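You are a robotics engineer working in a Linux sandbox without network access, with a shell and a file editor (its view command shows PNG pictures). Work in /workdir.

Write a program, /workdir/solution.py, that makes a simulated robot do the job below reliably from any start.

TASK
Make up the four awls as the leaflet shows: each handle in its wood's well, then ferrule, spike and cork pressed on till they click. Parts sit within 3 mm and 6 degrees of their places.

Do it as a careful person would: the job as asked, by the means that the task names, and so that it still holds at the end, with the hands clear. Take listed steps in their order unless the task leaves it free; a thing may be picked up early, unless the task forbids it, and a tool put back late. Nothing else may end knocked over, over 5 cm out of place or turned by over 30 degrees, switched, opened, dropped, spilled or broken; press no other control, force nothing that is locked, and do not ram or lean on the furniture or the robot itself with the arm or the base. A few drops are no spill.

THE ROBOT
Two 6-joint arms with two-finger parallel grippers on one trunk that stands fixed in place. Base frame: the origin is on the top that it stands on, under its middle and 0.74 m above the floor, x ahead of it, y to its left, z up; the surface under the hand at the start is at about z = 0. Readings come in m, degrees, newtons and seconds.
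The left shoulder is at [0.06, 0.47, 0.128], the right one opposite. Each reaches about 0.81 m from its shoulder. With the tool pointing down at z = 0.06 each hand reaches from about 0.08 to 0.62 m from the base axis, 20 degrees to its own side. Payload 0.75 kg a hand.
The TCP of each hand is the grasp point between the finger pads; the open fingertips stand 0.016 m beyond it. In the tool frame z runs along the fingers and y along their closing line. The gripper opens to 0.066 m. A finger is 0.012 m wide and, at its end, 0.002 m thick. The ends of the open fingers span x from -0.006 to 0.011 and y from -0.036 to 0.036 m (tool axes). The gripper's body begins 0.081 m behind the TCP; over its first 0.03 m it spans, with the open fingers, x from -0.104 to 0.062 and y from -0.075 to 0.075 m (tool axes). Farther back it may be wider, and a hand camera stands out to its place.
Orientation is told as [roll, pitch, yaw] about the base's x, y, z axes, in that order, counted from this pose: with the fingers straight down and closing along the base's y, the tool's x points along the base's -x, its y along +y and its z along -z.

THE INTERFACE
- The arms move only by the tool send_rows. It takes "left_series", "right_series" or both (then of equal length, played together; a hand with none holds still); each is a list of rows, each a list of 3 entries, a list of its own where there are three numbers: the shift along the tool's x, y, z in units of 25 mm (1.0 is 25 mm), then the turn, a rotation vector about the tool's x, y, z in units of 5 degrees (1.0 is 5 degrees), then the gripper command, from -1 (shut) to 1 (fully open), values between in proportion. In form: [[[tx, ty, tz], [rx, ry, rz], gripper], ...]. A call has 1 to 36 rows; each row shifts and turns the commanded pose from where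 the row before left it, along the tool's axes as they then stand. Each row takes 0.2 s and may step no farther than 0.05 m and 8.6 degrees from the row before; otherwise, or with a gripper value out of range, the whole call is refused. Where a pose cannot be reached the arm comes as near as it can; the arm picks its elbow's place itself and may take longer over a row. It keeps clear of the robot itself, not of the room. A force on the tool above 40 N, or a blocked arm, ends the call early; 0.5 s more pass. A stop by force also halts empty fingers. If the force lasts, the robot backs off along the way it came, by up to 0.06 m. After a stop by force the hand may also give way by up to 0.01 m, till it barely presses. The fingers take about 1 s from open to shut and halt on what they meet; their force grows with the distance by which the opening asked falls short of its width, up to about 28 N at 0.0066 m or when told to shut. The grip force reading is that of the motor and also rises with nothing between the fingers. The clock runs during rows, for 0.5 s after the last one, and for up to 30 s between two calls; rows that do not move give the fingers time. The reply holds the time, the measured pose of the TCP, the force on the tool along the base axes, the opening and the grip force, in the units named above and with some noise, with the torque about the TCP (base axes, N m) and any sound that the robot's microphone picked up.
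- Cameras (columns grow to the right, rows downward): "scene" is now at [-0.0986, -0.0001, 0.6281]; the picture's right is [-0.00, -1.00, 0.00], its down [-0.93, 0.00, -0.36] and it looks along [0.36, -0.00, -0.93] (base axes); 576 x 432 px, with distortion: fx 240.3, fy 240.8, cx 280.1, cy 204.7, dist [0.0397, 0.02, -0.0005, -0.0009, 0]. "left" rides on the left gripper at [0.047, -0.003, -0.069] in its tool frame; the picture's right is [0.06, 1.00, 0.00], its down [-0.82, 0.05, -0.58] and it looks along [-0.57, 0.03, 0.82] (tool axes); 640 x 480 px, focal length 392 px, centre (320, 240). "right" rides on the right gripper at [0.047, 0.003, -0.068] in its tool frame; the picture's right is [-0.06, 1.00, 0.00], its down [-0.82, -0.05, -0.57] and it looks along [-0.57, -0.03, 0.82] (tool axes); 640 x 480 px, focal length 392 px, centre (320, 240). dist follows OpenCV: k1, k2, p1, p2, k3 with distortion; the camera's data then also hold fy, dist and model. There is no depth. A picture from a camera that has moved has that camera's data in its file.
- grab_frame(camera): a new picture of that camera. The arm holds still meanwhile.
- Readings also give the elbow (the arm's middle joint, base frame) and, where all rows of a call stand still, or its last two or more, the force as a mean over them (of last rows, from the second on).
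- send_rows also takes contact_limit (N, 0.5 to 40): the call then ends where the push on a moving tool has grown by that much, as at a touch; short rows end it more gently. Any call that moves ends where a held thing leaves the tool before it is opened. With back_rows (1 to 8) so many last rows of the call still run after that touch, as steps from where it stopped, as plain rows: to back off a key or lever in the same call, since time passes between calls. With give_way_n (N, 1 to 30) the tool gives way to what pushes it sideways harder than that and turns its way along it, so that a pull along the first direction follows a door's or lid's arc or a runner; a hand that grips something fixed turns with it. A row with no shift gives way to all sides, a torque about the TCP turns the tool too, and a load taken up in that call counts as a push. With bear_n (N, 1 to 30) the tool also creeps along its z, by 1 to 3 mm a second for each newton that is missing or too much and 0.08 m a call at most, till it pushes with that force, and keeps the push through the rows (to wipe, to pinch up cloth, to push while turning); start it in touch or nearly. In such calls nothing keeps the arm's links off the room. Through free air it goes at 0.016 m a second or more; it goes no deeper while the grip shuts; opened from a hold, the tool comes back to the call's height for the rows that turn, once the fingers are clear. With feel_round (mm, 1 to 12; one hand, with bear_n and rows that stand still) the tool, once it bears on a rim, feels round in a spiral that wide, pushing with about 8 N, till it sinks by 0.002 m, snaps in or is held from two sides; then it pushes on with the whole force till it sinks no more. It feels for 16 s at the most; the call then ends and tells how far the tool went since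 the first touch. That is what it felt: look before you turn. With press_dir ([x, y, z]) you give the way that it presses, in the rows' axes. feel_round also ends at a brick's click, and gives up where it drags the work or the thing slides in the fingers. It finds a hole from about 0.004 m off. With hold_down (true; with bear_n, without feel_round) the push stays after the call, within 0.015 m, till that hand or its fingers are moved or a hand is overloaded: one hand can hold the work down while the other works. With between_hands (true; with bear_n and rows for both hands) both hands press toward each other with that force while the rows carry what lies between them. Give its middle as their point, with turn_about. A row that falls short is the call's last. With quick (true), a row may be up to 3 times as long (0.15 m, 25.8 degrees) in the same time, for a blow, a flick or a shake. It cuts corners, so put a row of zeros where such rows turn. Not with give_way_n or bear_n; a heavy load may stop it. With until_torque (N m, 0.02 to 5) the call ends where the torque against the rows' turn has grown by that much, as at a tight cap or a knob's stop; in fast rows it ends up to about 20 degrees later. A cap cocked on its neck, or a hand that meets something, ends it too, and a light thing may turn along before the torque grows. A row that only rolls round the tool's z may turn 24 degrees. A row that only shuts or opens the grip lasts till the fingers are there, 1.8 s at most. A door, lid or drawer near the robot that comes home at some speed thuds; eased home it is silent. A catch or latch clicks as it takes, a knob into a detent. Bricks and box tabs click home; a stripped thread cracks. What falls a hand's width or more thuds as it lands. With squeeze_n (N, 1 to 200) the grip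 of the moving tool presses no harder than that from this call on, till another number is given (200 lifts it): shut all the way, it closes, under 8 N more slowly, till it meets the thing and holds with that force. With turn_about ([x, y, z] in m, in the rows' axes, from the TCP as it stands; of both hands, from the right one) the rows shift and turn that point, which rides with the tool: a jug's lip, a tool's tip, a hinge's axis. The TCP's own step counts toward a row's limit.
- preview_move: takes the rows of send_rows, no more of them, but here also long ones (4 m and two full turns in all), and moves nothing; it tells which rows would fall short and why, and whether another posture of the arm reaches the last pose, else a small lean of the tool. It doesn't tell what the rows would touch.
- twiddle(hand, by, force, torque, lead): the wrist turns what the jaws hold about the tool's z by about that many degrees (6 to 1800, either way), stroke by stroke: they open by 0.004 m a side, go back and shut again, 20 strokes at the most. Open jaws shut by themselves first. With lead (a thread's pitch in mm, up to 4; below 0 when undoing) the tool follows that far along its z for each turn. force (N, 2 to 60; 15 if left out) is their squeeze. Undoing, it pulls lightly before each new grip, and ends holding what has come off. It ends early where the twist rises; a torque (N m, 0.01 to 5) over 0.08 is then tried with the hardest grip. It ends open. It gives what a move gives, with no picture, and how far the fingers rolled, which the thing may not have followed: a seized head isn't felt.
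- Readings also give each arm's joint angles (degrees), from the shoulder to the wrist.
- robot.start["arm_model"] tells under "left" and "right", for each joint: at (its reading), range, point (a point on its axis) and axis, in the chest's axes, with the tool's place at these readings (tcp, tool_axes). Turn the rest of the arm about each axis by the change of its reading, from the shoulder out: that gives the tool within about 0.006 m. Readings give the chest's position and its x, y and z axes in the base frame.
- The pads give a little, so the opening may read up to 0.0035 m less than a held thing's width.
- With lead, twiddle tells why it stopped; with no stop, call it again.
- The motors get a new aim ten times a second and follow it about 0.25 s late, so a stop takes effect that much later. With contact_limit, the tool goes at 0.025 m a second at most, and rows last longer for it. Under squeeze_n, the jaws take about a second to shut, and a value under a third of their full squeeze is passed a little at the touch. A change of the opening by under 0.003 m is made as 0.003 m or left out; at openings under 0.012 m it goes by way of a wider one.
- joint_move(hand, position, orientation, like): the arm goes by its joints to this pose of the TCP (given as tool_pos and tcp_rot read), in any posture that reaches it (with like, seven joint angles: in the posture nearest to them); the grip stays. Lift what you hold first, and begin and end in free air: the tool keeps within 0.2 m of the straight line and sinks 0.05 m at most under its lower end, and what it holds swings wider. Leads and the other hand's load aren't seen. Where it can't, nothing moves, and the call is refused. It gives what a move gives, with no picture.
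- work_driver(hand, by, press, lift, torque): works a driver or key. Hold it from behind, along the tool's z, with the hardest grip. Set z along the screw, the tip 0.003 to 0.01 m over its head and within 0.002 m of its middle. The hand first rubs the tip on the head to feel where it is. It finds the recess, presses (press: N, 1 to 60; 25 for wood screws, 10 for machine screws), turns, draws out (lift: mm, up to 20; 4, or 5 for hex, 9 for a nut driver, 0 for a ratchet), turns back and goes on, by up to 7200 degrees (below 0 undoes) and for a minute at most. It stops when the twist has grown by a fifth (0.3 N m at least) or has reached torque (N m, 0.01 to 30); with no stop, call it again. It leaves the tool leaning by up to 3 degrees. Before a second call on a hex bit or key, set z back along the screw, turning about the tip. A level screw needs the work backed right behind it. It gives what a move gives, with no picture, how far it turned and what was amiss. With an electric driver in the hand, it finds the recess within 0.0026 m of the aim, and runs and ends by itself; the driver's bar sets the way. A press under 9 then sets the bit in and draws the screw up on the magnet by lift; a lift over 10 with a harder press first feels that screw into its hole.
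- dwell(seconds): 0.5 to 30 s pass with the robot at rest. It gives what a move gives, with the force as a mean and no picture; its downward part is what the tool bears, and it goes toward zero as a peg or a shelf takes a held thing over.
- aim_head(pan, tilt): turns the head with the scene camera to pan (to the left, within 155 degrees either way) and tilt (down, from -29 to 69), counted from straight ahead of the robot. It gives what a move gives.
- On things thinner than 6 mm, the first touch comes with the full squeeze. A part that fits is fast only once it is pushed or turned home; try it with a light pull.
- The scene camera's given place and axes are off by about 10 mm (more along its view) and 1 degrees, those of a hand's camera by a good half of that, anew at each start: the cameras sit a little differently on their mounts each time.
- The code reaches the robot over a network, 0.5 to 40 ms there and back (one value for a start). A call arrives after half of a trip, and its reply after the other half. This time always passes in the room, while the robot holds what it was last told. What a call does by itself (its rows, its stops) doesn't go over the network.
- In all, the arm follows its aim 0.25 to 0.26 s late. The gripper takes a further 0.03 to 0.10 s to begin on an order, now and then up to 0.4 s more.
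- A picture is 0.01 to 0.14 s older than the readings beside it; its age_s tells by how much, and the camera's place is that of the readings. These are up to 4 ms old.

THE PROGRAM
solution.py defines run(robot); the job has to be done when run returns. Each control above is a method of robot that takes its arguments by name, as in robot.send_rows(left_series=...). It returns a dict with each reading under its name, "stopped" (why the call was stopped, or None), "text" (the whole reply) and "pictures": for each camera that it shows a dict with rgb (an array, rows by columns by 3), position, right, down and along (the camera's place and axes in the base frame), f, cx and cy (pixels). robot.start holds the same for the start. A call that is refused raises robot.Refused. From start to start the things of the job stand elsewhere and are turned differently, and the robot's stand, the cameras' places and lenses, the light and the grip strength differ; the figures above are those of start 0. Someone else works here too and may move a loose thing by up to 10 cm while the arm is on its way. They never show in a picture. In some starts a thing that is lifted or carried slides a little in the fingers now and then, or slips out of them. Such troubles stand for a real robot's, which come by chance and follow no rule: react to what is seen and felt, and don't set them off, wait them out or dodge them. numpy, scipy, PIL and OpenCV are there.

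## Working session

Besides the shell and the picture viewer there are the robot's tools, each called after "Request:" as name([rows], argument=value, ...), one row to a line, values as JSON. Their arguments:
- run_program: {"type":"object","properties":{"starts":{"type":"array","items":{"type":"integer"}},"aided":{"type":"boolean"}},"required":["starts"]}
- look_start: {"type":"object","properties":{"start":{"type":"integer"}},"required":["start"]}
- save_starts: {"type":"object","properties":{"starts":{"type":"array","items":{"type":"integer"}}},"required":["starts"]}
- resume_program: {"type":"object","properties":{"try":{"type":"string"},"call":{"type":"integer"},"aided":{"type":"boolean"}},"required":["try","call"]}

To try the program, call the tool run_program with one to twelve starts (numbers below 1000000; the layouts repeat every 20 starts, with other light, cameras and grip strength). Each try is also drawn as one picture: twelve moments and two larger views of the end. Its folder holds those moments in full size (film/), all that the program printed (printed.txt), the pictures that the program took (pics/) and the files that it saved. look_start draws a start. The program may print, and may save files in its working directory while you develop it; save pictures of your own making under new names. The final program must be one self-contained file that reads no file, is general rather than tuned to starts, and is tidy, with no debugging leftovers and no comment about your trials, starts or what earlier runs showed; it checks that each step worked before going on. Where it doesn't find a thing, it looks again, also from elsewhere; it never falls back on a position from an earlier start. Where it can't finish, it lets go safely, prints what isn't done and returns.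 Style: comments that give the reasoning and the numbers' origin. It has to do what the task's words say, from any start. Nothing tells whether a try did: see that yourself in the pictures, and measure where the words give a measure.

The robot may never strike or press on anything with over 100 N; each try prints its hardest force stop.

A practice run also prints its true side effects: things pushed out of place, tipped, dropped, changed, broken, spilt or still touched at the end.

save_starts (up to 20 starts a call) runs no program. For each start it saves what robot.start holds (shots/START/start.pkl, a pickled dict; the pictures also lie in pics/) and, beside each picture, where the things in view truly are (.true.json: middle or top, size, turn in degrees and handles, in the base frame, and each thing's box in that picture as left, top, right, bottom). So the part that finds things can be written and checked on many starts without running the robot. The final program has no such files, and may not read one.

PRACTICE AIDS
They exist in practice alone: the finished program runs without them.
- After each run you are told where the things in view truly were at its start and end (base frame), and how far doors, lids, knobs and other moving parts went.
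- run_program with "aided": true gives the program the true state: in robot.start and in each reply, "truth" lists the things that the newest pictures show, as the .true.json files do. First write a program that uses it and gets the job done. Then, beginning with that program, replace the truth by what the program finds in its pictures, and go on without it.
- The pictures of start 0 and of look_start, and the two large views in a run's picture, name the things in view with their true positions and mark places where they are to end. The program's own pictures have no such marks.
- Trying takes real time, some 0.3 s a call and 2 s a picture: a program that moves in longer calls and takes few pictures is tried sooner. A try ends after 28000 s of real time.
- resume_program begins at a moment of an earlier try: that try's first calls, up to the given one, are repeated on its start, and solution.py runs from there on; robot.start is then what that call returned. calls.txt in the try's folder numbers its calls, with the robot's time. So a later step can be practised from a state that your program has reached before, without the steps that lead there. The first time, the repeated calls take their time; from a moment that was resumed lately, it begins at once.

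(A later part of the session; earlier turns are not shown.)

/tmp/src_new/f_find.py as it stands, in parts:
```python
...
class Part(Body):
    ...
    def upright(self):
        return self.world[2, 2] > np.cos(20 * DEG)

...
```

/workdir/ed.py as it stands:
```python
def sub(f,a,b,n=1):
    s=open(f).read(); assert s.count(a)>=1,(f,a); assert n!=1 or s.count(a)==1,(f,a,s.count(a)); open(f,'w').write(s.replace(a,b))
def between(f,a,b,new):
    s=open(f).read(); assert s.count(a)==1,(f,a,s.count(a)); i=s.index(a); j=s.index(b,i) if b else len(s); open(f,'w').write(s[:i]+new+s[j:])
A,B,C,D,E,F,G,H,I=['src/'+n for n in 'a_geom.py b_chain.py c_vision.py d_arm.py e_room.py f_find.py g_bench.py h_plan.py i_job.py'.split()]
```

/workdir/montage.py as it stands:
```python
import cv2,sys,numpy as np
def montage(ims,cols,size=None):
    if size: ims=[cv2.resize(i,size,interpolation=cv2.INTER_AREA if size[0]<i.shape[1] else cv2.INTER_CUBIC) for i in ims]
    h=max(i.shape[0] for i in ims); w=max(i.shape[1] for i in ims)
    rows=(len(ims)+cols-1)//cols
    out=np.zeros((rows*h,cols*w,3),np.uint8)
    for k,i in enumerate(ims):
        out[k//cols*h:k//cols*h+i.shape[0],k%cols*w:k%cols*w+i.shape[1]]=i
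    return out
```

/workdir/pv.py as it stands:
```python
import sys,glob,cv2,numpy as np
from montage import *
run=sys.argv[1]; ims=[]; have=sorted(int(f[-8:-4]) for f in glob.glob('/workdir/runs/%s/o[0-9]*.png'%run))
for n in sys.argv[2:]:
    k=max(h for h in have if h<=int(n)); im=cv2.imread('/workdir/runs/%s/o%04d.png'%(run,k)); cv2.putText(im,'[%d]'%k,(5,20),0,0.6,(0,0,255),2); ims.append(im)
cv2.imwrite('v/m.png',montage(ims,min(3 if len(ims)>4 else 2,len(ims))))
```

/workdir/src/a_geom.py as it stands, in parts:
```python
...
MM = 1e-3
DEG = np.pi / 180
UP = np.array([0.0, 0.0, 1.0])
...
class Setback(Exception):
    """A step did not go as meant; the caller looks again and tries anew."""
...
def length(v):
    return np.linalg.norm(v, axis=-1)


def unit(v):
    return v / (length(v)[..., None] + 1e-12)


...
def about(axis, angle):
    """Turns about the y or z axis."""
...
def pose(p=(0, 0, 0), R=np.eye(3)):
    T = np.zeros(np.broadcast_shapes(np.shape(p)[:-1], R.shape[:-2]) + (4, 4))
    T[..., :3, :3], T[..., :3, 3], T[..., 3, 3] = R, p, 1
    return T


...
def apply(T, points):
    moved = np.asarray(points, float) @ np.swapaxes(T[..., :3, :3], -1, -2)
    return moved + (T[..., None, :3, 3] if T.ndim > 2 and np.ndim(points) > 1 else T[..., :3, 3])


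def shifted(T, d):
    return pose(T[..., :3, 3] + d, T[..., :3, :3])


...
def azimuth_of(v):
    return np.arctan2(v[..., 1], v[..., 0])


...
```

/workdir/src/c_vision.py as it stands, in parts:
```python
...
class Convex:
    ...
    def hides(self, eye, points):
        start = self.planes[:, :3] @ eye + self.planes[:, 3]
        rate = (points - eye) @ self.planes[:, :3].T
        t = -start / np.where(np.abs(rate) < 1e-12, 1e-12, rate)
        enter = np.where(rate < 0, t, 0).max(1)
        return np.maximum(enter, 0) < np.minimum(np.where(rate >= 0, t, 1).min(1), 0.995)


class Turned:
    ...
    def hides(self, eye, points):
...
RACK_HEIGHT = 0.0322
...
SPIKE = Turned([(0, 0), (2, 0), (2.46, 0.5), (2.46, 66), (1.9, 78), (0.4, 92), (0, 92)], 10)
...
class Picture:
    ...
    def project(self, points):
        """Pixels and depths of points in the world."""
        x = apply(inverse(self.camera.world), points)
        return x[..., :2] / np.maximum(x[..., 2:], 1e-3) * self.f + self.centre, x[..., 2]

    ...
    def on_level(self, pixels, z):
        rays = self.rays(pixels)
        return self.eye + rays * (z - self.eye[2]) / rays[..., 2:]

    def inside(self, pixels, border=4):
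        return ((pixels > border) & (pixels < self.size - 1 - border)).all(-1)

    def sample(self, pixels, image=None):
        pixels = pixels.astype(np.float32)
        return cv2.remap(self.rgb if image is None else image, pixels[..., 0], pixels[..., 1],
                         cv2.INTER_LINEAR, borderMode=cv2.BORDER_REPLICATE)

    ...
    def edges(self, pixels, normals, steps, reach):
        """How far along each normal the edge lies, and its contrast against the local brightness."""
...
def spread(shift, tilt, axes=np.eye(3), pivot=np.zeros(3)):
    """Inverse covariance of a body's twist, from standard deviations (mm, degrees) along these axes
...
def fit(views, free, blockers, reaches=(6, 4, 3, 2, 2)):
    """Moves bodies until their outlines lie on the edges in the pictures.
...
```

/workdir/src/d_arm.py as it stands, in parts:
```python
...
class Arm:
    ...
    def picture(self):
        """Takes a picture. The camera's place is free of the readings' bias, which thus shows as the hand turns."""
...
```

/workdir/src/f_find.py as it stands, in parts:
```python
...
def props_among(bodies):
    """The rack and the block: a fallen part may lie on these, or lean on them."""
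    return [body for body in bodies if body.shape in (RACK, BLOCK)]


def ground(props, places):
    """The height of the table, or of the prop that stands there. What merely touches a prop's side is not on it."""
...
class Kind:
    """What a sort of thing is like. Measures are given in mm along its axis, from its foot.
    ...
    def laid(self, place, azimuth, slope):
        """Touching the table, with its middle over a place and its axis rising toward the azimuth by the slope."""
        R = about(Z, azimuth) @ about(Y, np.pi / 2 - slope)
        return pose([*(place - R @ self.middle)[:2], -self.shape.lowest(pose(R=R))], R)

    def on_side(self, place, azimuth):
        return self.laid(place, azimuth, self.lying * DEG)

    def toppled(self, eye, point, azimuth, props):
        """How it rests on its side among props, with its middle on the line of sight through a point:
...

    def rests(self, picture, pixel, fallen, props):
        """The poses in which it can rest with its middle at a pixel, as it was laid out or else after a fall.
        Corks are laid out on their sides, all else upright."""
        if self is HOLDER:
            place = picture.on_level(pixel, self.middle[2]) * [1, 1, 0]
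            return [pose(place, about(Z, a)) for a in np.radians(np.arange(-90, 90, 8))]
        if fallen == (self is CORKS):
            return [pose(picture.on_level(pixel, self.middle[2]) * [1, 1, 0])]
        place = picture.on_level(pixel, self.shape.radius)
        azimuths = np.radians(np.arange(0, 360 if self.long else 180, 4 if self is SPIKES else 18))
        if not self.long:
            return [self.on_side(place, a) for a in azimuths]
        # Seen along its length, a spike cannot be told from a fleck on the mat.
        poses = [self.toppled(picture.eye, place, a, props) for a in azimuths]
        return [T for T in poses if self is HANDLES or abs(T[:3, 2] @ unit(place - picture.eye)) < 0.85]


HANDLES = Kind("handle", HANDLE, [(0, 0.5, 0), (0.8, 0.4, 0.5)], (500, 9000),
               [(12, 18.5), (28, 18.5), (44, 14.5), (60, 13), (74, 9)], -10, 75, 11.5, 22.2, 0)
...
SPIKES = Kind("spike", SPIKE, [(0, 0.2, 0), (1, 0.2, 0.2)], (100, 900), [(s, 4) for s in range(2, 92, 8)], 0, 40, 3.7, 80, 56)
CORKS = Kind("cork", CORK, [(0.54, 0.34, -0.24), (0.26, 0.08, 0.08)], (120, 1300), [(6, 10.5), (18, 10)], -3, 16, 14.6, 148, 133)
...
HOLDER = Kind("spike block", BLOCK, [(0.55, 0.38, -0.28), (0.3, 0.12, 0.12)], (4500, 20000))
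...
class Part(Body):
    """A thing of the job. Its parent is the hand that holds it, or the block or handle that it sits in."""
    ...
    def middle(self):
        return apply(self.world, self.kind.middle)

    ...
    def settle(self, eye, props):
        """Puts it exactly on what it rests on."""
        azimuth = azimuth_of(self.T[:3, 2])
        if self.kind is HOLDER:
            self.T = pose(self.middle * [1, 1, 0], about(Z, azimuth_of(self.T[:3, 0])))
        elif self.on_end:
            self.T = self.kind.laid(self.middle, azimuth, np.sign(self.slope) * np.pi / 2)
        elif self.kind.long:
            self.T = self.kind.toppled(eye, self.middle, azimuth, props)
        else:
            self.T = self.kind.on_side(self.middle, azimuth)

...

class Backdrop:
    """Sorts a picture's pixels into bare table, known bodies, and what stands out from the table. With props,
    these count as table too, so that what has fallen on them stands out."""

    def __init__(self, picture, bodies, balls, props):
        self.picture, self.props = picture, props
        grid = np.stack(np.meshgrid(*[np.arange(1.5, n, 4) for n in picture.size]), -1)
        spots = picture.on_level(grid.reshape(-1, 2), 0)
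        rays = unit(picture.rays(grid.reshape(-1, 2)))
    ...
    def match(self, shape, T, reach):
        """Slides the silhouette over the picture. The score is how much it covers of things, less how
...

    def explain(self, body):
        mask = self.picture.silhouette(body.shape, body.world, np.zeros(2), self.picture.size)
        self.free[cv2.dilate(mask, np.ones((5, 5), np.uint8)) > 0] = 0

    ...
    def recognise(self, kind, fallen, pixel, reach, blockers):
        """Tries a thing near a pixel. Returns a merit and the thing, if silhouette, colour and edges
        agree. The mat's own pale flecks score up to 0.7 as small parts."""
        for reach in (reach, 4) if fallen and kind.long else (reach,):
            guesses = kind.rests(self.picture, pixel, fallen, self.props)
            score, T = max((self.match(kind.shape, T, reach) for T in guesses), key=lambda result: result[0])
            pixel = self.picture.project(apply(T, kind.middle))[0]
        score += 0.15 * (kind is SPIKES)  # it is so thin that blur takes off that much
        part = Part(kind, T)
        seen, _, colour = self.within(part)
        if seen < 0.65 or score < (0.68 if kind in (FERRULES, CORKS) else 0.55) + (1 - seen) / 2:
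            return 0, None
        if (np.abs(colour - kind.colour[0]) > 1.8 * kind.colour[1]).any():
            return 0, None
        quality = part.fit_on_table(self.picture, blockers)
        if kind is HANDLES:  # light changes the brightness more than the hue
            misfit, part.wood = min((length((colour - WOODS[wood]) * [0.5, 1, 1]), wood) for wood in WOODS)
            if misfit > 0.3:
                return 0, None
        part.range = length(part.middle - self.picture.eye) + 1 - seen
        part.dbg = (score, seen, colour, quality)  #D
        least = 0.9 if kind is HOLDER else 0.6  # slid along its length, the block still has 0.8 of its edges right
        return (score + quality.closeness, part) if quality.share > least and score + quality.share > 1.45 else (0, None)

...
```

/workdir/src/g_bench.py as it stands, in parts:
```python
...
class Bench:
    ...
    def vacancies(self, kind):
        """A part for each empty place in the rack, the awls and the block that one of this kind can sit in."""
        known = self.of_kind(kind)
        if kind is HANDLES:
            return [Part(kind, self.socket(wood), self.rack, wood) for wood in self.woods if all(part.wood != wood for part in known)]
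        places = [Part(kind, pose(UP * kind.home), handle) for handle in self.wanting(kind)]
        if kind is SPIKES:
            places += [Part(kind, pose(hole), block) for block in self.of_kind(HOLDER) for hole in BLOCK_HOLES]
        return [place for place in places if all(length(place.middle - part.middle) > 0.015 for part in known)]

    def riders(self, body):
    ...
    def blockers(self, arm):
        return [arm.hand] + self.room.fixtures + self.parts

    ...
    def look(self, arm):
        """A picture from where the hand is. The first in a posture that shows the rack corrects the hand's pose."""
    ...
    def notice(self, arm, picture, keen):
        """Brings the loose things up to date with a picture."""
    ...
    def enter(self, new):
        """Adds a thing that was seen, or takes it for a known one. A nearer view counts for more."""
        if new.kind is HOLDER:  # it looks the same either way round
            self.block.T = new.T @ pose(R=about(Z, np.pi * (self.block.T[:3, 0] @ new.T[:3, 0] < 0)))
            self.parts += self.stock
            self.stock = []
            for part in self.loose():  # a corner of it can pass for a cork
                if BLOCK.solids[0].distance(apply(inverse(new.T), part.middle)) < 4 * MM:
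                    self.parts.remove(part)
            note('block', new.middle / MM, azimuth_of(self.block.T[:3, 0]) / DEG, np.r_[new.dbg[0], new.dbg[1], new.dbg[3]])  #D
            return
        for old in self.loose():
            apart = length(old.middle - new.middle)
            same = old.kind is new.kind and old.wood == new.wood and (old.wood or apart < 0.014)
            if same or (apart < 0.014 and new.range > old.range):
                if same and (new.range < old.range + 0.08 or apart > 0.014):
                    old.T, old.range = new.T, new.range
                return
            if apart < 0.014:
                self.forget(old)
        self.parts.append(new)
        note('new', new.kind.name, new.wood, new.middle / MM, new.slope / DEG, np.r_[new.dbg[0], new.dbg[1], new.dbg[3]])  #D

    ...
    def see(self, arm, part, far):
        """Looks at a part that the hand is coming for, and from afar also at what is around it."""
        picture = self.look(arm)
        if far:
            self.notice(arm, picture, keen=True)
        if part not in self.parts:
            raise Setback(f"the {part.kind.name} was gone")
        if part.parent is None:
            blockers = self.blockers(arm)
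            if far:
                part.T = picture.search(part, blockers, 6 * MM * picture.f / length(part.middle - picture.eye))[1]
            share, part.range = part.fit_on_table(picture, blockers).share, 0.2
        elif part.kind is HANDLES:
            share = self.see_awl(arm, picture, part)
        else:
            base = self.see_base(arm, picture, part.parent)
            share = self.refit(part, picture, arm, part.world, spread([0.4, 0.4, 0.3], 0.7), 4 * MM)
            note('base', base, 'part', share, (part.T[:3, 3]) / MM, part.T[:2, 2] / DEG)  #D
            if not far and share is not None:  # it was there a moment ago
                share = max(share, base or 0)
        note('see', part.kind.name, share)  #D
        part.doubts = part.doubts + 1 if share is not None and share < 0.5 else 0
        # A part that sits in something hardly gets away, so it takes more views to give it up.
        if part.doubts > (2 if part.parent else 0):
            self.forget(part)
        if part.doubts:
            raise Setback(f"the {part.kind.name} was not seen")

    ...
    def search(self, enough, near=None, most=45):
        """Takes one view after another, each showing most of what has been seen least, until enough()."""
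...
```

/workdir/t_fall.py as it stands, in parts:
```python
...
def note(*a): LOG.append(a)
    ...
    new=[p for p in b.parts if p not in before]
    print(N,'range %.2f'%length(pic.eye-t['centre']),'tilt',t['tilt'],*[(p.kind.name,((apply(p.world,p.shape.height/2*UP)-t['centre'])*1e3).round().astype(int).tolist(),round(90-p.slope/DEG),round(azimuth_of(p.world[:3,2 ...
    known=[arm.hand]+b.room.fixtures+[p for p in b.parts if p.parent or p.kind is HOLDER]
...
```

```bash
cd /workdir && cp -r src old/src_1200 && cat > /tmp/x.py <<'E'
from ed import *
between(F,'    def rests(self, picture, pixel, fallen, props):','HANDLES = Kind(','''    def rests(self, picture, pixel, fallen, props, like=None):
        """The poses in which it can rest with its middle at a pixel, as it was laid out or else after a fall.
        Corks are laid out on their sides, all else upright. With like, only those in line with that pose, in finer steps."""
        if self is HOLDER:
            place = picture.on_level(pixel, self.middle[2]) * [1, 1, 0]
            return [pose(place, about(Z, a)) for a in np.radians(np.arange(-90, 90, 8))]
        step = (4 if self is SPIKES else 18) * DEG
        azimuths = np.arange(0, np.pi * (1 + self.long), step)
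        if like is not None:
            azimuths = azimuth_of(like[:3, 2]) + np.add.outer([0, np.pi], step * np.linspace(-2, 2, 17)).ravel()
        level = ground(props, picture.on_level(pixel[None], RACK_HEIGHT + self.shape.radius))[0]
        if fallen == (self is CORKS):
            return [pose(picture.on_level(pixel, level + self.middle[2]) - self.middle)]
        place = picture.on_level(pixel, level + self.shape.radius)
        if not self.long:
            return [shifted(self.on_side(place, a), level * UP) for a in azimuths]
        # Seen along its length, a spike cannot be told from a fleck on the mat.
        poses = [self.toppled(picture.eye, place, a, props) for a in azimuths]
        return [T for T in poses if self is HANDLES or like is not None or abs(T[:3, 2] @ unit(place - picture.eye)) < 0.85]


''')
between(F,'        azimuth = azimuth_of(self.T[:3, 2])\n        if self.kind is HOLDER:','class Backdrop:','''        azimuth, level = azimuth_of(self.T[:3, 2]), ground(props, self.middle[None])[0] * UP
        if self.kind is HOLDER:
            self.T = pose(self.middle * [1, 1, 0], about(Z, azimuth_of(self.T[:3, 0])))
        elif self.on_end:
            self.T = shifted(self.kind.laid(self.middle, azimuth, np.sign(self.slope) * np.pi / 2), level)
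        elif self.kind.long:
            self.T = self.kind.toppled(eye, self.middle, azimuth, props)
        else:
            self.T = shifted(self.kind.on_side(self.middle, azimuth), level)

    def fit_on_table(self, picture, blockers):
        """Lays its outline on the picture's edges. A cork is tried both ways round, the block also at places along its length.
        A spike's streaks of gloss pass for edges anywhere along it, so it may only move sideways."""
        guesses, results, props = [self.T], [], props_among(blockers)
        if self.kind is HOLDER:
            guesses += [self.T @ pose([0, shift * MM, 0]) for shift in (-20, -10, 10, 20)]
        if self.kind is CORKS:
            guesses.append(self.T @ pose(self.shape.height * UP, about(Y, np.pi)))
        for self.T in guesses:
            self.settle(picture.eye, props)
            scale = picture.f * MM / length(self.middle - picture.eye)  # pixels per mm
            reaches = (10,) * (self.kind is HOLDER) + (max(4, 2 * scale), 3, 2, 2)
            for _ in range(2 if self.kind is HANDLES and not self.on_end else 1):  # its slope depends on its place
                doubt, axes = spread([4, 4, 0.6], [0.5, 0.5, 10]), about(Z, azimuth_of(self.T[:3, 2]))
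                if self.kind is SPIKES:
                    doubt = spread([0.3, 2, 0.3], [5, 0.5, 2], axes, self.middle - self.T[:3, 3])
                elif not self.on_end:
                    doubt = spread([4, 4, 0.6], [5, 3 if self.kind is HANDLES else 1.5, 12], axes)
                [quality], _ = fit([(picture, self)], [(self, self.T, doubt)], blockers, reaches)
                self.settle(picture.eye, props)
            results.append((quality, self.T))
        quality, self.T = max(results, key=lambda result: result[0].closeness)
        return quality


''')
between(F,'        for reach in (reach, 4) if fallen and kind.long else (reach,):','        score += 0.15','''        T = None
        for reach in (reach, 12, 4) if fallen and kind.long else (reach,):  # how it rests depends on where it is found
            guesses = kind.rests(self.picture, pixel, fallen, self.props, T)
            score, T = max((self.match(kind.shape, T, reach) for T in guesses), key=lambda result: result[0])
            pixel = self.picture.project(apply(T, kind.middle))[0]
''')
sub(F,"part.range = length(part.middle - self.picture.eye) + 1 - seen","part.range = length(part.middle - self.picture.eye) + 1 - seen + (kind is SPIKES) * max(0, 1 - score)")
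E
./py /tmp/x.py && sed -i 's/round(azimuth_of(p.world\[:3,2\])\/DEG),/round(azimuth_of(p.world[:3,2])\/DEG),t["yaw"],/' t_fall.py && (./py t_fall.py 040_start27 spike 557 965 18 v/m.png > /tmp/o1 2>&1 & ./py t_fall.py 040_start21 spike 582 874 24 v/m2.png > /tmp/o2 2>&1; wait; cut -c1-170 /tmp/o1 /tmp/o2)
```

```text
562 range 0.31 tilt 90 ('spike', [-3, -1, 0], 90, 137, 47.0, [1.0, 1.0, 0.96, 82.0, 0.84]) [0.26, 0.1]
565 range 0.31 tilt 90 [0.0, 0.0, 0.0, 0.0, 0.04]
567 range 0.31 tilt 90 [0.0, 0.0, 0.0, 0.0, 0.0]
573 range 0.32 tilt 90 [0.0, 0.0, 0.0, 0.0, 0.0, 0.53]
576 range 0.27 tilt 90 [0.0, 0.0, 0.45, 0.0]
578 range 0.22 tilt 90 [0.0, 0.0, 0.6, 0.0]
582 range 0.21 tilt 90 ('spike', [7, 10, 18], 67, -24, 47.0, [0.94, 0.75, 0.68, 47.0, 0.52]) [0.0, 0.0, 0.0, 0.0]
590 range 0.25 tilt 90 ('spike', [-3, -1, 0], 90, 137, 47.0, [1.0, 0.91, 0.96, 49.0, 0.76]) [0.0, 0.0, 0.0]
593 range 0.31 tilt 90 ('spike', [12, -9, 18], 115, 144, 47.0, [0.74, 0.65, 0.8, 60.0, 0.56]) [0.0, 0.0]
595 range 0.25 tilt 90 [0.0, 0.0, 0.0]
604 range 0.28 tilt 90 [0.0, 0.0, 0.0]
607 range 0.32 tilt 90 [0.0, 0.0, 0.0, 0.0, 0.07]
609 range 0.33 tilt 90 [0.0, 0.0, 0.0, 0.0, 0.0]
614 range 0.34 tilt 90 [0.0, 0.0, 0.0, 0.0, 0.0, 0.33]
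617 range 0.21 tilt 90 ('spike', [206, -107, 0], 90, -26, 47.0, [0.94, 0.96, 0.63, 81.0, 0.48]) [0.17, 0.51, 0.26]
619 range 0.17 tilt 90 ('spike', [192, -100, 0], 90, 154, 47.0, [0.96, 0.85, 0.84, 73.0, 0.67]) [0.0, 0.0, 0.0]
625 range 0.16 tilt 90 [0.0, 0.53, 0.0]
632 range 0.19 tilt 90 [0.0, 0.0]
t44
587 range 0.32 tilt 90 ('spike', [-3, 4, 0], 90, -30, 58.0, [0.88, 0.99, 0.69, 80.0, 0.39]) [0.43, 0.22, 0.0, 0.0]
590 range 0.27 tilt 90 ('spike', [-5, 6, 0], 90, -32, 58.0, [0.83, 0.75, 0.94, 50.0, 0.8]) [0.0, 0.0, 0.19, 0.32]
592 range 0.22 tilt 90 [0.0, 0.0, 0.0, 0.0]
598 range 0.25 tilt 90 [0.0, 0.21, 0.59, 0.17, 0.1]
601 range 0.30 tilt 90 ('spike', [16, 171, 0], 90, 27, 58.0, [0.89, 0.79, 0.75, 67.0, 0.56]) [0.0, 0.66]
603 range 0.26 tilt 90 [0.0, 0.0, 0.0]
605 range 0.26 tilt 90 ('spike', [-8, 162, 0], 90, -152, 58.0, [0.79, 0.68, 0.83, 59.0, 0.59]) [0.0, 0.0, 0.0]
612 range 0.25 tilt 90 [0.0, 0.0, 0.0]
620 range 0.29 tilt 90 ('spike', [-7, 6, 0], 90, -31, 58.0, [0.94, 0.93, 0.83, 69.0, 0.63]) [0.12]
624 range 0.39 tilt 90 ('spike', [-3, 4, 0], 90, 148, 58.0, [0.84, 0.92, 0.98, 83.0, 0.66]) [0.0]
626 range 0.33 tilt 90 ('spike', [-2, 3, 0], 90, 148, 58.0, [0.84, 0.92, 0.85, 82.0, 0.45]) [0.0]
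637 range 0.36 tilt 90 ('spike', [-2, 3, 0], 90, 148, 58.0, [0.83, 0.93, 0.89, 81.0, 0.55]) [0.0]
641 range 0.19 tilt 90 ('spike', [-3, 5, 0], 90, -31, 58.0, [0.89, 1.0, 0.66, 82.0, 0.51]) [0.0, 0.0, 0.0, 0.0, 0.0]
648 range 0.18 tilt 90 [0.0, 0.0, 0.0, 0.0]
652 range 0.18 tilt 90 ('spike', [-16, 12, 0], 90, 149, 58.0, [0.97, 0.85, 0.66, 68.0, 0.54]) [0.0, 0.0, 0.0, 0.0, 0.0]
658 range 0.16 tilt 90 [0.0, 0.0, 0.0, 0.0]
662 range 0.16 tilt 90 [0.0, 0.0, 0.0, 0.0]
676 range 0.26 tilt 90 [0.0, 0.0, 0.0, 0.0]
678 range 0.22 tilt 90 [0.0, 0.0, 0.0, 0.0, 0.0]
684 range 0.36 tilt 90 [0.0]
686 range 0.34 tilt 90 [0.0]
691 range 0.34 tilt 90 [0.0]
694 range 0.26 tilt 90 [0.0, 0.0]
696 range 0.23 tilt 90 [0.0, 0.0, 0.0]
t76
```

View /workdir/v/m2.png

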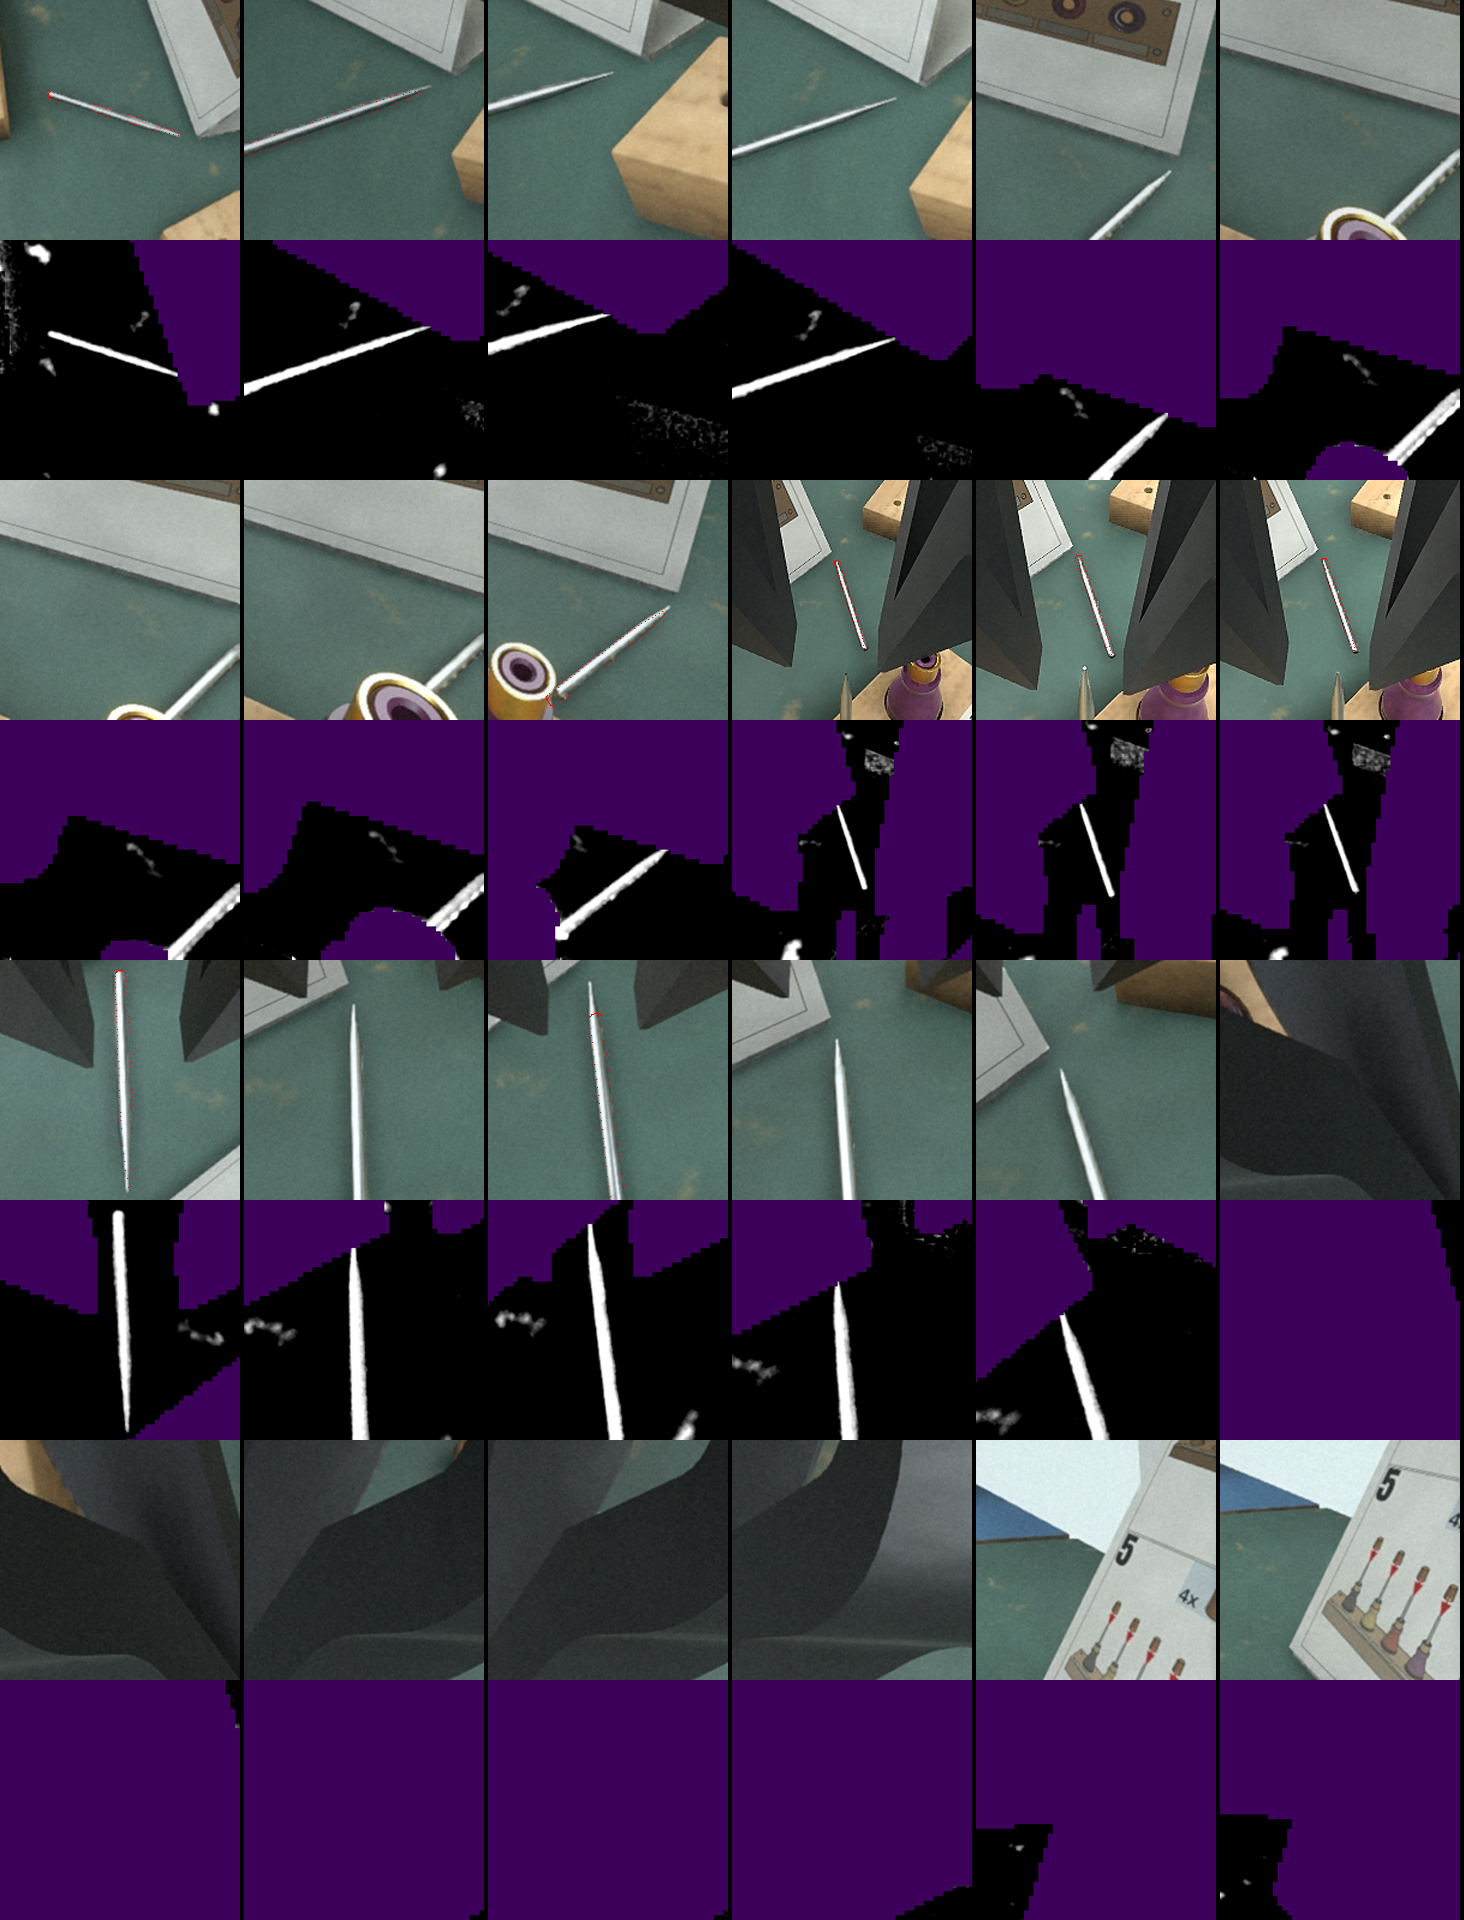

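```bash
cd /workdir && python pv.py 040_start21 641 648 652 865
```

```text
(no output)
```

View /workdir/v/m.png

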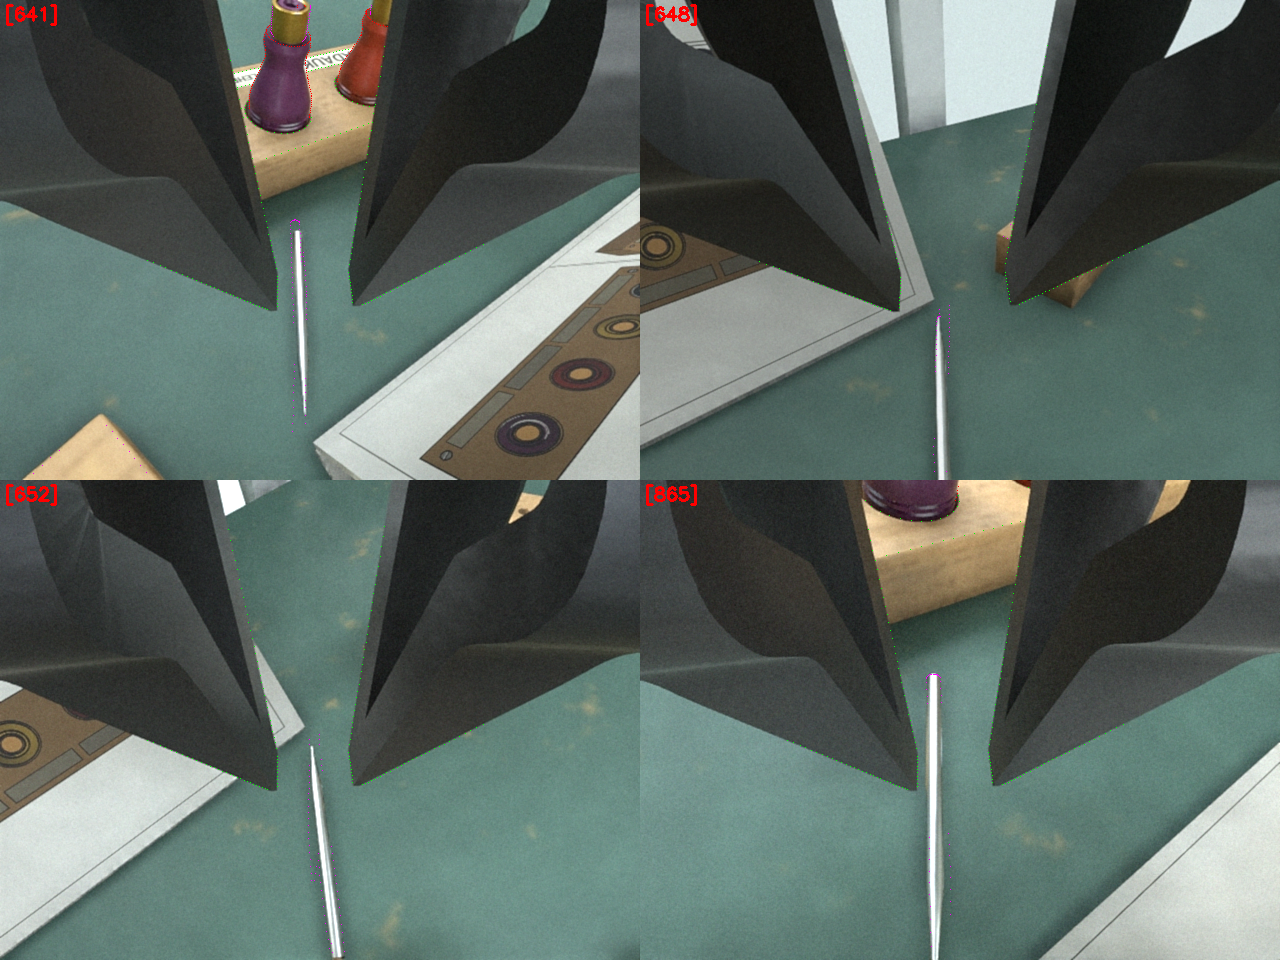

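```bash
cd /workdir && cat > /tmp/x.py <<'E'
from ed import *
sub(F,'''    def explain(self, body):''','''    def lengthwise(self, T, blockers):
        """Shifts a spike along itself, or turns it end for end, to suit how wide it stands out at each millimetre.
        Returns the pose, and how clearly that way round is the better one."""
        stations, aside = np.arange(-25, 118) * MM, np.arange(-4.5, 5, 0.5)[:, None] * MM
        axis = apply(T, np.outer(stations, UP))
        pixels = self.picture.project(axis[:, None] + aside * unit(np.cross(T[:3, 2], T[:3, 3] - self.picture.eye)))[0]
        shown = self.picture.inside(pixels).all(1) & self.picture.sample(pixels, self.free)[:, 5:-5].all(1)
        for body in props_among(blockers):
            shown &= ~body.hides(self.picture.eye, axis)
        if shown[25:-25].sum() < 20:
            return T, 0
        width = self.picture.sample(pixels, self.thing).sum(1)
        width /= np.median(width[25:-25][shown[25:-25]]) + 1e-6
        shifts, (radius, station), ways = np.arange(-20, 21) * MM, SPIKE.flank.T, []
        for way, along in ((pose(), stations), (pose(SPIKE.height * UP, about(Y, np.pi)), SPIKE.height - stations)):
            # Blur makes its taper look less thin than it is.
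            misses = (np.interp(along - shifts[:, None], station, (radius / SPIKE.radius) ** 0.7, 0, 0) - width) ** 2 @ shown
            k = (misses + (shifts / 0.03) ** 2).argmin()
            ways.append((misses[k], T @ way @ pose(shifts[k] * UP)))
        (less, T), (more, _) = sorted(ways, key=lambda way: way[0])
        note('lengthwise', less, more)  #D
        return T, more - less

    def explain(self, body):''')
sub(F,'''            pixel = self.picture.project(apply(T, kind.middle))[0]
''','''            if kind is SPIKES:
                T, sure = self.lengthwise(T, blockers)
            pixel = self.picture.project(apply(T, kind.middle))[0]
''')
sub(F,"+ (kind is SPIKES) * max(0, 1 - score)","+ (kind is SPIKES) * max(0, 1 - score)")
E
./py /tmp/x.py && sed -i "s/,\[(round(float(l\[3\]),2)) for l in LOG if l\[0\]=='vacancy'\])/,[np.round(l[1:],1).tolist() for l in LOG if l[0]=='lengthwise'][-3:])/" t_fall.py && (./py t_fall.py 040_start27 spike 557 965 60 v/m.png > /tmp/o1 2>&1 & ./py t_fall.py 040_start21 spike 582 874 80 v/m2.png > /tmp/o2 2>&1; wait; cat /tmp/o1 /tmp/o2 | grep -v '90 \[\]' | cut -c1-170)
```

```text
562 range 0.31 tilt 90 ('spike', [-3, -1, 0], 90, 137, 47.0, [1.01, 1.0, 0.82, 82.0, 0.69]) [[0.5, 4.0], [0.5, 4.0], [0.6, 4.0]]
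565 range 0.31 tilt 90 [[730.9, 740.8], [32.0, 35.7], [28.7, 32.1]]
573 range 0.32 tilt 90 [[69.9, 72.2], [0.3, 0.9], [0.3, 1.1]]
576 range 0.27 tilt 90 [[4258804416127617.5, 4258804418563967.0], [94252.1, 94259.6], [223082.8, 223094.2]]
578 range 0.22 tilt 90 ('spike', [9, 8, 19], 66, -23, 47.0, [0.95, 0.74, 0.72, 43.0, 0.57]) [[0.2, 0.4], [0.2, 0.4], [0.2, 0.6]]
582 range 0.21 tilt 90 [[0.3, 0.5], [0.3, 0.7], [0.3, 0.6]]
590 range 0.25 tilt 90 [[0.3, 0.3], [0.4, 0.5], [0.4, 0.5]]
593 range 0.31 tilt 90 [[4292246626269203.0, 4292246633328291.0], [4284224541208409.0, 4284224543134462.5], [4260161591905777.5, 4260161594800731.0]]
595 range 0.25 tilt 90 [[3672034306963521.5, 3672034306963525.5], [2057459.8, 2057472.1], [87337.4, 87349.4]]
604 range 0.28 tilt 90 [[4172478455809979.0, 4172478456581110.5], [4225527793121664.0, 4225527793494577.5], [28926016981.7, 28926025313.9]]
607 range 0.32 tilt 90 [[9229.1, 9230.6], [54863.3, 54873.5], [18058.6, 18064.4]]
614 range 0.34 tilt 90 [[1171.9, 1178.0], [123.5, 124.7], [123.5, 124.7]]
617 range 0.21 tilt 90 [[4373191479842527.0, 4373191479842533.0], [1953014.7, 1953014.8], [181331451.3, 181331476.6]]
619 range 0.17 tilt 90 ('spike', [206, -106, 0], 90, -26, 47.0, [0.97, 0.92, 0.86, 71.0, 0.71]) [[5.6, 7.4], [2.8, 3.9], [2.5, 3.5]]
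625 range 0.16 tilt 90 [[1.2, 1.2], [1.2, 1.2], [1.7, 1.7]]
632 range 0.19 tilt 90 [[8.1, 15.0], [16.4, 16.8], [0.5, 2.8]]
635 range 0.30 tilt 90 [[35881.4, 35889.7], [346.8, 354.9], [34.8, 38.7]]
637 range 0.25 tilt 90 [[5888745810385399.0, 5888745810385401.0], [482.9, 483.8], [160.9, 167.7]]
647 range 0.27 tilt 90 [[62820177.5, 62820183.7], [623.4, 632.1], [90.9, 96.9]]
661 range 0.31 tilt 90 ('spike', [-4, -1, 0], 90, 137, 47.0, [0.91, 1.0, 0.62, 82.0, 0.48]) [[1.0, 1.2], [1.1, 1.3], [1.0, 1.1]]
663 range 0.26 tilt 90 [[0.7, 3.9], [0.8, 3.9], [1.0, 3.5]]
666 range 0.26 tilt 90 ('spike', [-4, -1, 0], 90, 137, 47.0, [0.84, 1.0, 0.7, 80.0, 0.56]) [[0.9, 3.5], [6860745504.4, 6860763541.6], [51972003217353.5, 51972003217368.4]
674 range 0.30 tilt 90 ('spike', [-3, -1, 0], 90, 137, 47.0, [0.9, 1.0, 0.63, 83.0, 0.36]) [[690.2, 696.3], [312.5, 319.0], [188.3, 194.0]]
678 range 0.31 tilt 90 [[5214548897765376.0, 5214548897765392.0], [4933116283269704.0, 4933116283269718.0], [25685.7, 25696.9]]
680 range 0.26 tilt 90 [[5060155708005512.0, 5060155708005528.0], [365272.3, 365285.2], [448.8, 455.4]]
690 range 0.28 tilt 90 [[5221934850563280.0, 5221934850563292.0], [4709152826542071.0, 4709152826542084.0], [215679.0, 215692.1]]
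694 range 0.18 tilt 90 ('spike', [-3, 0, 0], 90, 137, 47.0, [0.94, 1.0, 0.75, 72.0, 0.62]) [[6.0, 7.1], [1.0, 3.9], [1.0, 3.9]]
759 range 0.33 tilt 90 [[5365444367831656.0, 5365444367831710.0], [5542463325729602.0, 5542463325729602.0], [5540921985481968.0, 5540921985482534.0]]
761 range 0.28 tilt 90 [[5185837056032208.0, 5185837056035586.0], [5235012536524291.0, 5235012536531245.0], [5242938070964407.0, 5242938070964408.0]]
774 range 0.31 tilt 90 [[5169310351076223.0, 5169310351076238.0], [12831.9, 12842.4], [47233.8, 47245.7]]
794 range 0.28 tilt 90 [[6326598512019018.0, 6326598512227964.0], [1468907.2, 1468963.3], [44222.4, 44251.3]]
796 range 0.26 tilt 90 [[6119237940508761.0, 6119237941678133.0], [244058373.3, 244058637.7], [14126358.7, 14126386.7]]
817 range 0.25 tilt 90 [[28.7, 34.4], [33.6, 36.2], [18.8, 19.7]]
829 range 0.32 tilt 90 [[4466766982655120.0, 4466766982655126.5], [4482504468827589.5, 4482504474242552.0], [4427459099252845.0, 4427459103151067.0]]
831 range 0.27 tilt 90 [[3863486092851667.0, 3863486093040369.0], [3737626850131503.0, 3737626850579508.0], [3968277412971833.0, 3968277412971838.5]]
835 range 0.26 tilt 90 [[4819703760201274.0, 4819703760201275.0], [4859973084175964.0, 4859973084175964.0], [4963109743071966.0, 4963109743071966.0]]
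843 range 0.31 tilt 90 [[4474010257681719.0, 4474010257681729.0], [4471086777053781.0, 4471086782332338.5], [4392986900684054.5, 4392986904348834.5]]
846 range 0.33 tilt 90 [[4344395722651531.0, 4344395722652259.0], [50466869205669.0, 50466869205670.5], [59977646615772.3, 59977646615785.8]]
848 range 0.27 tilt 90 [[3848516242552678.5, 3848516242628876.0], [3838577481766707.0, 3838577481860321.5], [418636.9, 418652.5]]
862 range 0.30 tilt 90 [[5962562834825326.0, 5962562834825329.0], [5797075082915956.0, 5797075082915963.0], [5671092694551082.0, 5671092694551082.0]]
890 range 0.27 tilt 90 [[156.8, 157.4], [137.3, 142.0], [27.1, 28.8]]
903 range 0.32 tilt 90 [[4040707144536275.0, 4040707144536286.5], [5503604104.7, 5503604117.3], [466.3, 475.5]]
905 range 0.27 tilt 90 [[19313463.7, 19313661.0], [3634.9, 3644.1], [54.9, 60.3]]
908 range 0.27 tilt 90 [[206.8, 210.1], [288.0, 291.7], [419.1, 424.1]]
t117
587 range 0.32 tilt 90 ('spike', [-3, 4, 0], 90, -30, 58.0, [0.89, 0.99, 0.7, 80.0, 0.43]) [[8067.8, 8076.9], [2873.2, 2886.1], [3214.4, 3229.6]]
590 range 0.27 tilt 90 ('spike', [-4, 6, 0], 90, -32, 58.0, [0.83, 0.77, 0.94, 50.0, 0.83]) [[0.3, 1.9], [0.3, 1.9], [0.3, 1.8]]
592 range 0.22 tilt 90 [[1.2, 2.7], [0.8, 2.6], [0.7, 2.3]]
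598 range 0.25 tilt 90 [[144282132.8, 144282133.0], [9.3, 12.7], [9.4, 13.1]]
601 range 0.30 tilt 90 ('spike', [14, 170, 0], 90, 27, 58.0, [0.89, 0.8, 0.74, 69.0, 0.51]) [[120284.1, 120286.9], [627.3, 635.8], [21.7, 22.5]]
603 range 0.26 tilt 90 [[22.6, 24.2], [14.2, 16.1], [768.4, 768.6]]
605 range 0.26 tilt 90 ('spike', [0, 167, 0], 90, 28, 58.0, [0.87, 0.68, 0.76, 49.0, 0.58]) [[391.0, 394.1], [256.9, 260.0], [389.7, 397.0]]
612 range 0.25 tilt 90 [[0.3, 0.3], [0.3, 0.3], [0.3, 0.3]]
620 range 0.29 tilt 90 ('spike', [-3, 4, 0], 90, -31, 58.0, [0.93, 0.97, 0.82, 80.0, 0.68]) [[12160.7, 12168.4], [6799.7, 6807.7], [28.5, 29.6]]
624 range 0.39 tilt 90 ('spike', [-2, 4, 0], 90, -32, 58.0, [0.85, 0.98, 0.8, 83.0, 0.42]) [[46117.1, 46120.3], [430198.6, 430221.8], [107493.4, 107498.5]]
626 range 0.33 tilt 90 ('spike', [-3, 3, 0], 90, -31, 58.0, [0.84, 0.97, 0.8, 83.0, 0.6]) [[14485.5, 14485.7], [7663.8, 7665.3], [675.7, 681.5]]
637 range 0.36 tilt 90 ('spike', [-3, 3, 0], 90, -31, 58.0, [0.83, 0.98, 0.8, 82.0, 0.56]) [[20191.1, 20195.9], [4847.2, 4853.9], [543.2, 549.1]]
641 range 0.19 tilt 90 ('spike', [-4, 5, 0], 90, -31, 58.0, [0.89, 1.0, 0.68, 81.0, 0.47]) [[4.3, 9.0], [5.1, 10.1], [5.1, 10.0]]
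648 range 0.18 tilt 90 ('spike', [-4, 4, 0], 90, -31, 58.0, [0.95, 0.67, 0.69, 51.0, 0.55]) [[0.1, 1.8], [0.1, 1.8], [0.1, 1.9]]
652 range 0.18 tilt 90 ('spike', [-3, 4, 0], 90, -31, 58.0, [0.99, 0.98, 0.61, 61.0, 0.47]) [[0.4, 2.9], [0.3, 2.6], [0.3, 2.7]]
658 range 0.16 tilt 90 [[0.1, 1.9], [0.1, 1.8], [0.1, 1.8]]
662 range 0.16 tilt 90 [[0.2, 2.1], [0.1, 1.6], [0.2, 1.5]]
676 range 0.26 tilt 90 [[33.1, 34.7], [31.5, 32.5], [31.5, 32.5]]
678 range 0.22 tilt 90 [[4390089939945469.0, 4390089939953904.0], [4349283938135320.0, 4349283938400676.0], [4343500625793079.0, 4343500626465624.0]]
684 range 0.36 tilt 90 [[3735671261433206.5, 3735671261433215.0], [3842376824057409.5, 3842376824057423.0], [3860837854969437.0, 3860837855152473.5]]
686 range 0.34 tilt 90 [[530584481442401.8, 530584481442417.4], [880289286276826.0, 880289286276829.5], [849970150852362.9, 849970150855387.5]]
691 range 0.34 tilt 90 [[3570957500734127.0, 3570957500734136.5], [3600237601238790.5, 3600237601238806.0], [3586148611074326.0, 3586148611477335.0]]
719 range 0.38 tilt 90 [[4088850785484352.0, 4088850785484367.0], [1770749188.3, 1770749441.9], [24362844.1, 24362876.2]]
748 range 0.33 tilt 90 [[1339.3, 1349.9], [180.6, 186.5], [97.7, 104.4]]
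750 range 0.29 tilt 90 [[2964954563839947.0, 2964954563839958.0], [1.2, 2.7], [0.9, 1.9]]
752 range 0.29 tilt 90 [[2031966.5, 2031974.4], [706.3, 715.7], [6.9, 9.2]]
755 range 0.28 tilt 90 [[2344.8, 2355.2], [1731872833009.7, 1731872833015.2], [1054702384345.0, 1054702384360.5]]
762 range 0.33 tilt 90 [[32.9, 34.0], [29.2, 29.9], [5.0, 6.4]]
768 range 0.35 tilt 90 [[1671244673.9, 1671245979.3], [11055977.5, 11056055.0], [73759.7, 73760.4]]
782 range 0.39 tilt 90 ('spike', [-3, 4, 0], 90, -32, 58.0, [0.87, 0.9, 0.97, 67.0, 0.68]) [[1282169.3, 1282183.9], [5380784366201209.0, 5380784368734016.0], [110152.0, 1
786 range 0.36 tilt 90 [[6777408275270040.0, 6777408275270040.0], [6645632571600679.0, 6645632571600679.0], [6674120512462304.0, 6674120512462304.0]]
788 range 0.33 tilt 90 [[6771081236724411.0, 6771081236724412.0], [6320311434276900.0, 6320311434276902.0], [6301461891130327.0, 6301461891230776.0]]
844 range 0.19 tilt 90 ('spike', [-3, 3, 0], 90, -31, 58.0, [0.97, 0.99, 0.75, 81.0, 0.63]) [[0.3, 3.9], [0.4, 3.3], [0.4, 3.4]]
851 range 0.18 tilt 90 ('spike', [-4, 5, 0], 90, -31, 58.0, [0.89, 1.0, 0.73, 82.0, 0.57]) [[3.0, 7.5], [3.4, 7.8], [3.2, 7.5]]
857 range 0.19 tilt 90 ('spike', [-4, 5, 0], 90, -31, 58.0, [0.89, 1.0, 0.78, 83.0, 0.62]) [[5.2, 8.8], [6.0, 9.5], [6.1, 9.7]]
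863 range 0.18 tilt 90 [[4.4, 9.0], [4.7, 9.3], [4.8, 9.5]]
865 range 0.12 tilt 90 [[4.4, 8.1], [5.6, 8.9], [6.7, 10.3]]
872 range 0.18 tilt 90 ('spike', [-3, 4, 0], 90, -31, 58.0, [0.99, 1.0, 0.68, 80.0, 0.55]) [[0.6, 3.6], [0.6, 3.5], [0.5, 3.7]]
874 range 0.12 tilt 90 ('spike', [-2, 3, 0], 90, -31, 58.0, [0.97, 0.81, 0.89, 56.0, 0.73]) [[0.9, 2.7], [1.0, 2.6], [1.0, 2.6]]
t122
```

```bash
cd /workdir && cat > /tmp/x.py <<'E'
from ed import *
between(F,'''        T = None
        for reach in (reach, 12, 4)''','''        part = Part(kind, T)
        seen, _, colour''','''        T, clarity = None, 1
        for reach in (reach, 12, 4) if fallen and kind.long else (reach,):  # how it rests depends on where it is found
            guesses = kind.rests(self.picture, pixel, fallen, self.props, T)
            score, T = max((self.match(kind.shape, T, reach) for T in guesses), key=lambda result: result[0])
            if score < 0.25:
                return 0, None
            if kind is SPIKES:  # it is so thin that blur takes something off its score
                score, (T, clarity) = score + 0.15, self.lengthwise(T, blockers)
            pixel = self.picture.project(apply(T, kind.middle))[0]
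''')
sub(F,"if seen < 0.65 or score <","if seen < 0.65 or clarity < 1 or score <")
sub(F," + (kind is SPIKES) * max(0, 1 - score)","")
sub(F,"        note('lengthwise', less, more)  #D\n","")
sub(F,"Returns the pose, and how clearly that way round is the better one.","Returns the pose, and how clearly that way round is the better one: an end in plain view counts 1.5 to 2.")
sub(F,'''        quality, self.T = max(results, key=lambda result: result[0].closeness)
        return quality
''','''        quality, self.T = max(results, key=lambda result: result[0].closeness)
        return quality._replace(share=quality.share + 0.15 * (self.kind is SPIKES))  # its underside mirrors the mat
''')
between(G,'''        picture = self.look(arm)
        if far:
            self.notice(arm, picture, keen=True)''','''        elif part.kind is HANDLES:
            share = self.see_awl''','''        picture = self.look(arm)
        if far and part.parent is None:
            part.T = picture.search(part, self.blockers(arm), 6 * MM * picture.f / length(part.middle - picture.eye))[1]
        if far:
            self.notice(arm, picture, keen=True)
        if part not in self.parts:
            raise Setback(f"the {part.kind.name} was gone")
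        if part.parent is None:
            share, part.range = part.fit_on_table(picture, self.blockers(arm)).share, 0.2
''')
sub(G,"same = old.kind is new.kind and old.wood == new.wood and (old.wood or apart < 0.014)","same = old.kind is new.kind and old.wood == new.wood and (old.kind.long or apart < 0.014)")
E
./py /tmp/x.py; grep -n "def enter" -A 26 src/g_bench.py | tail -14
```

```text
220-            same = old.kind is new.kind and old.wood == new.wood and (old.kind.long or apart < 0.014)
221-            if same or (apart < 0.014 and new.range > old.range):
222-                if same and (new.range < old.range + 0.08 or apart > 0.014):
223-                    old.T, old.range = new.T, new.range
224-                return
225-            if apart < 0.014:
226-                self.forget(old)
227-        self.parts.append(new)
228-        note('new', new.kind.name, new.wood, new.middle / MM, new.slope / DEG, np.r_[new.dbg[0], new.dbg[1], new.dbg[3]])  #D
229-
230-    def see_block(self, arm, picture, block):
231-        """The block stands on the table, so any height that the fit gives it is the hand's error in this posture."""
232-        block.settle(picture.eye, [])
233-        scale = picture.f * MM / length(block.middle - picture.eye)  # pixels per mm
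```

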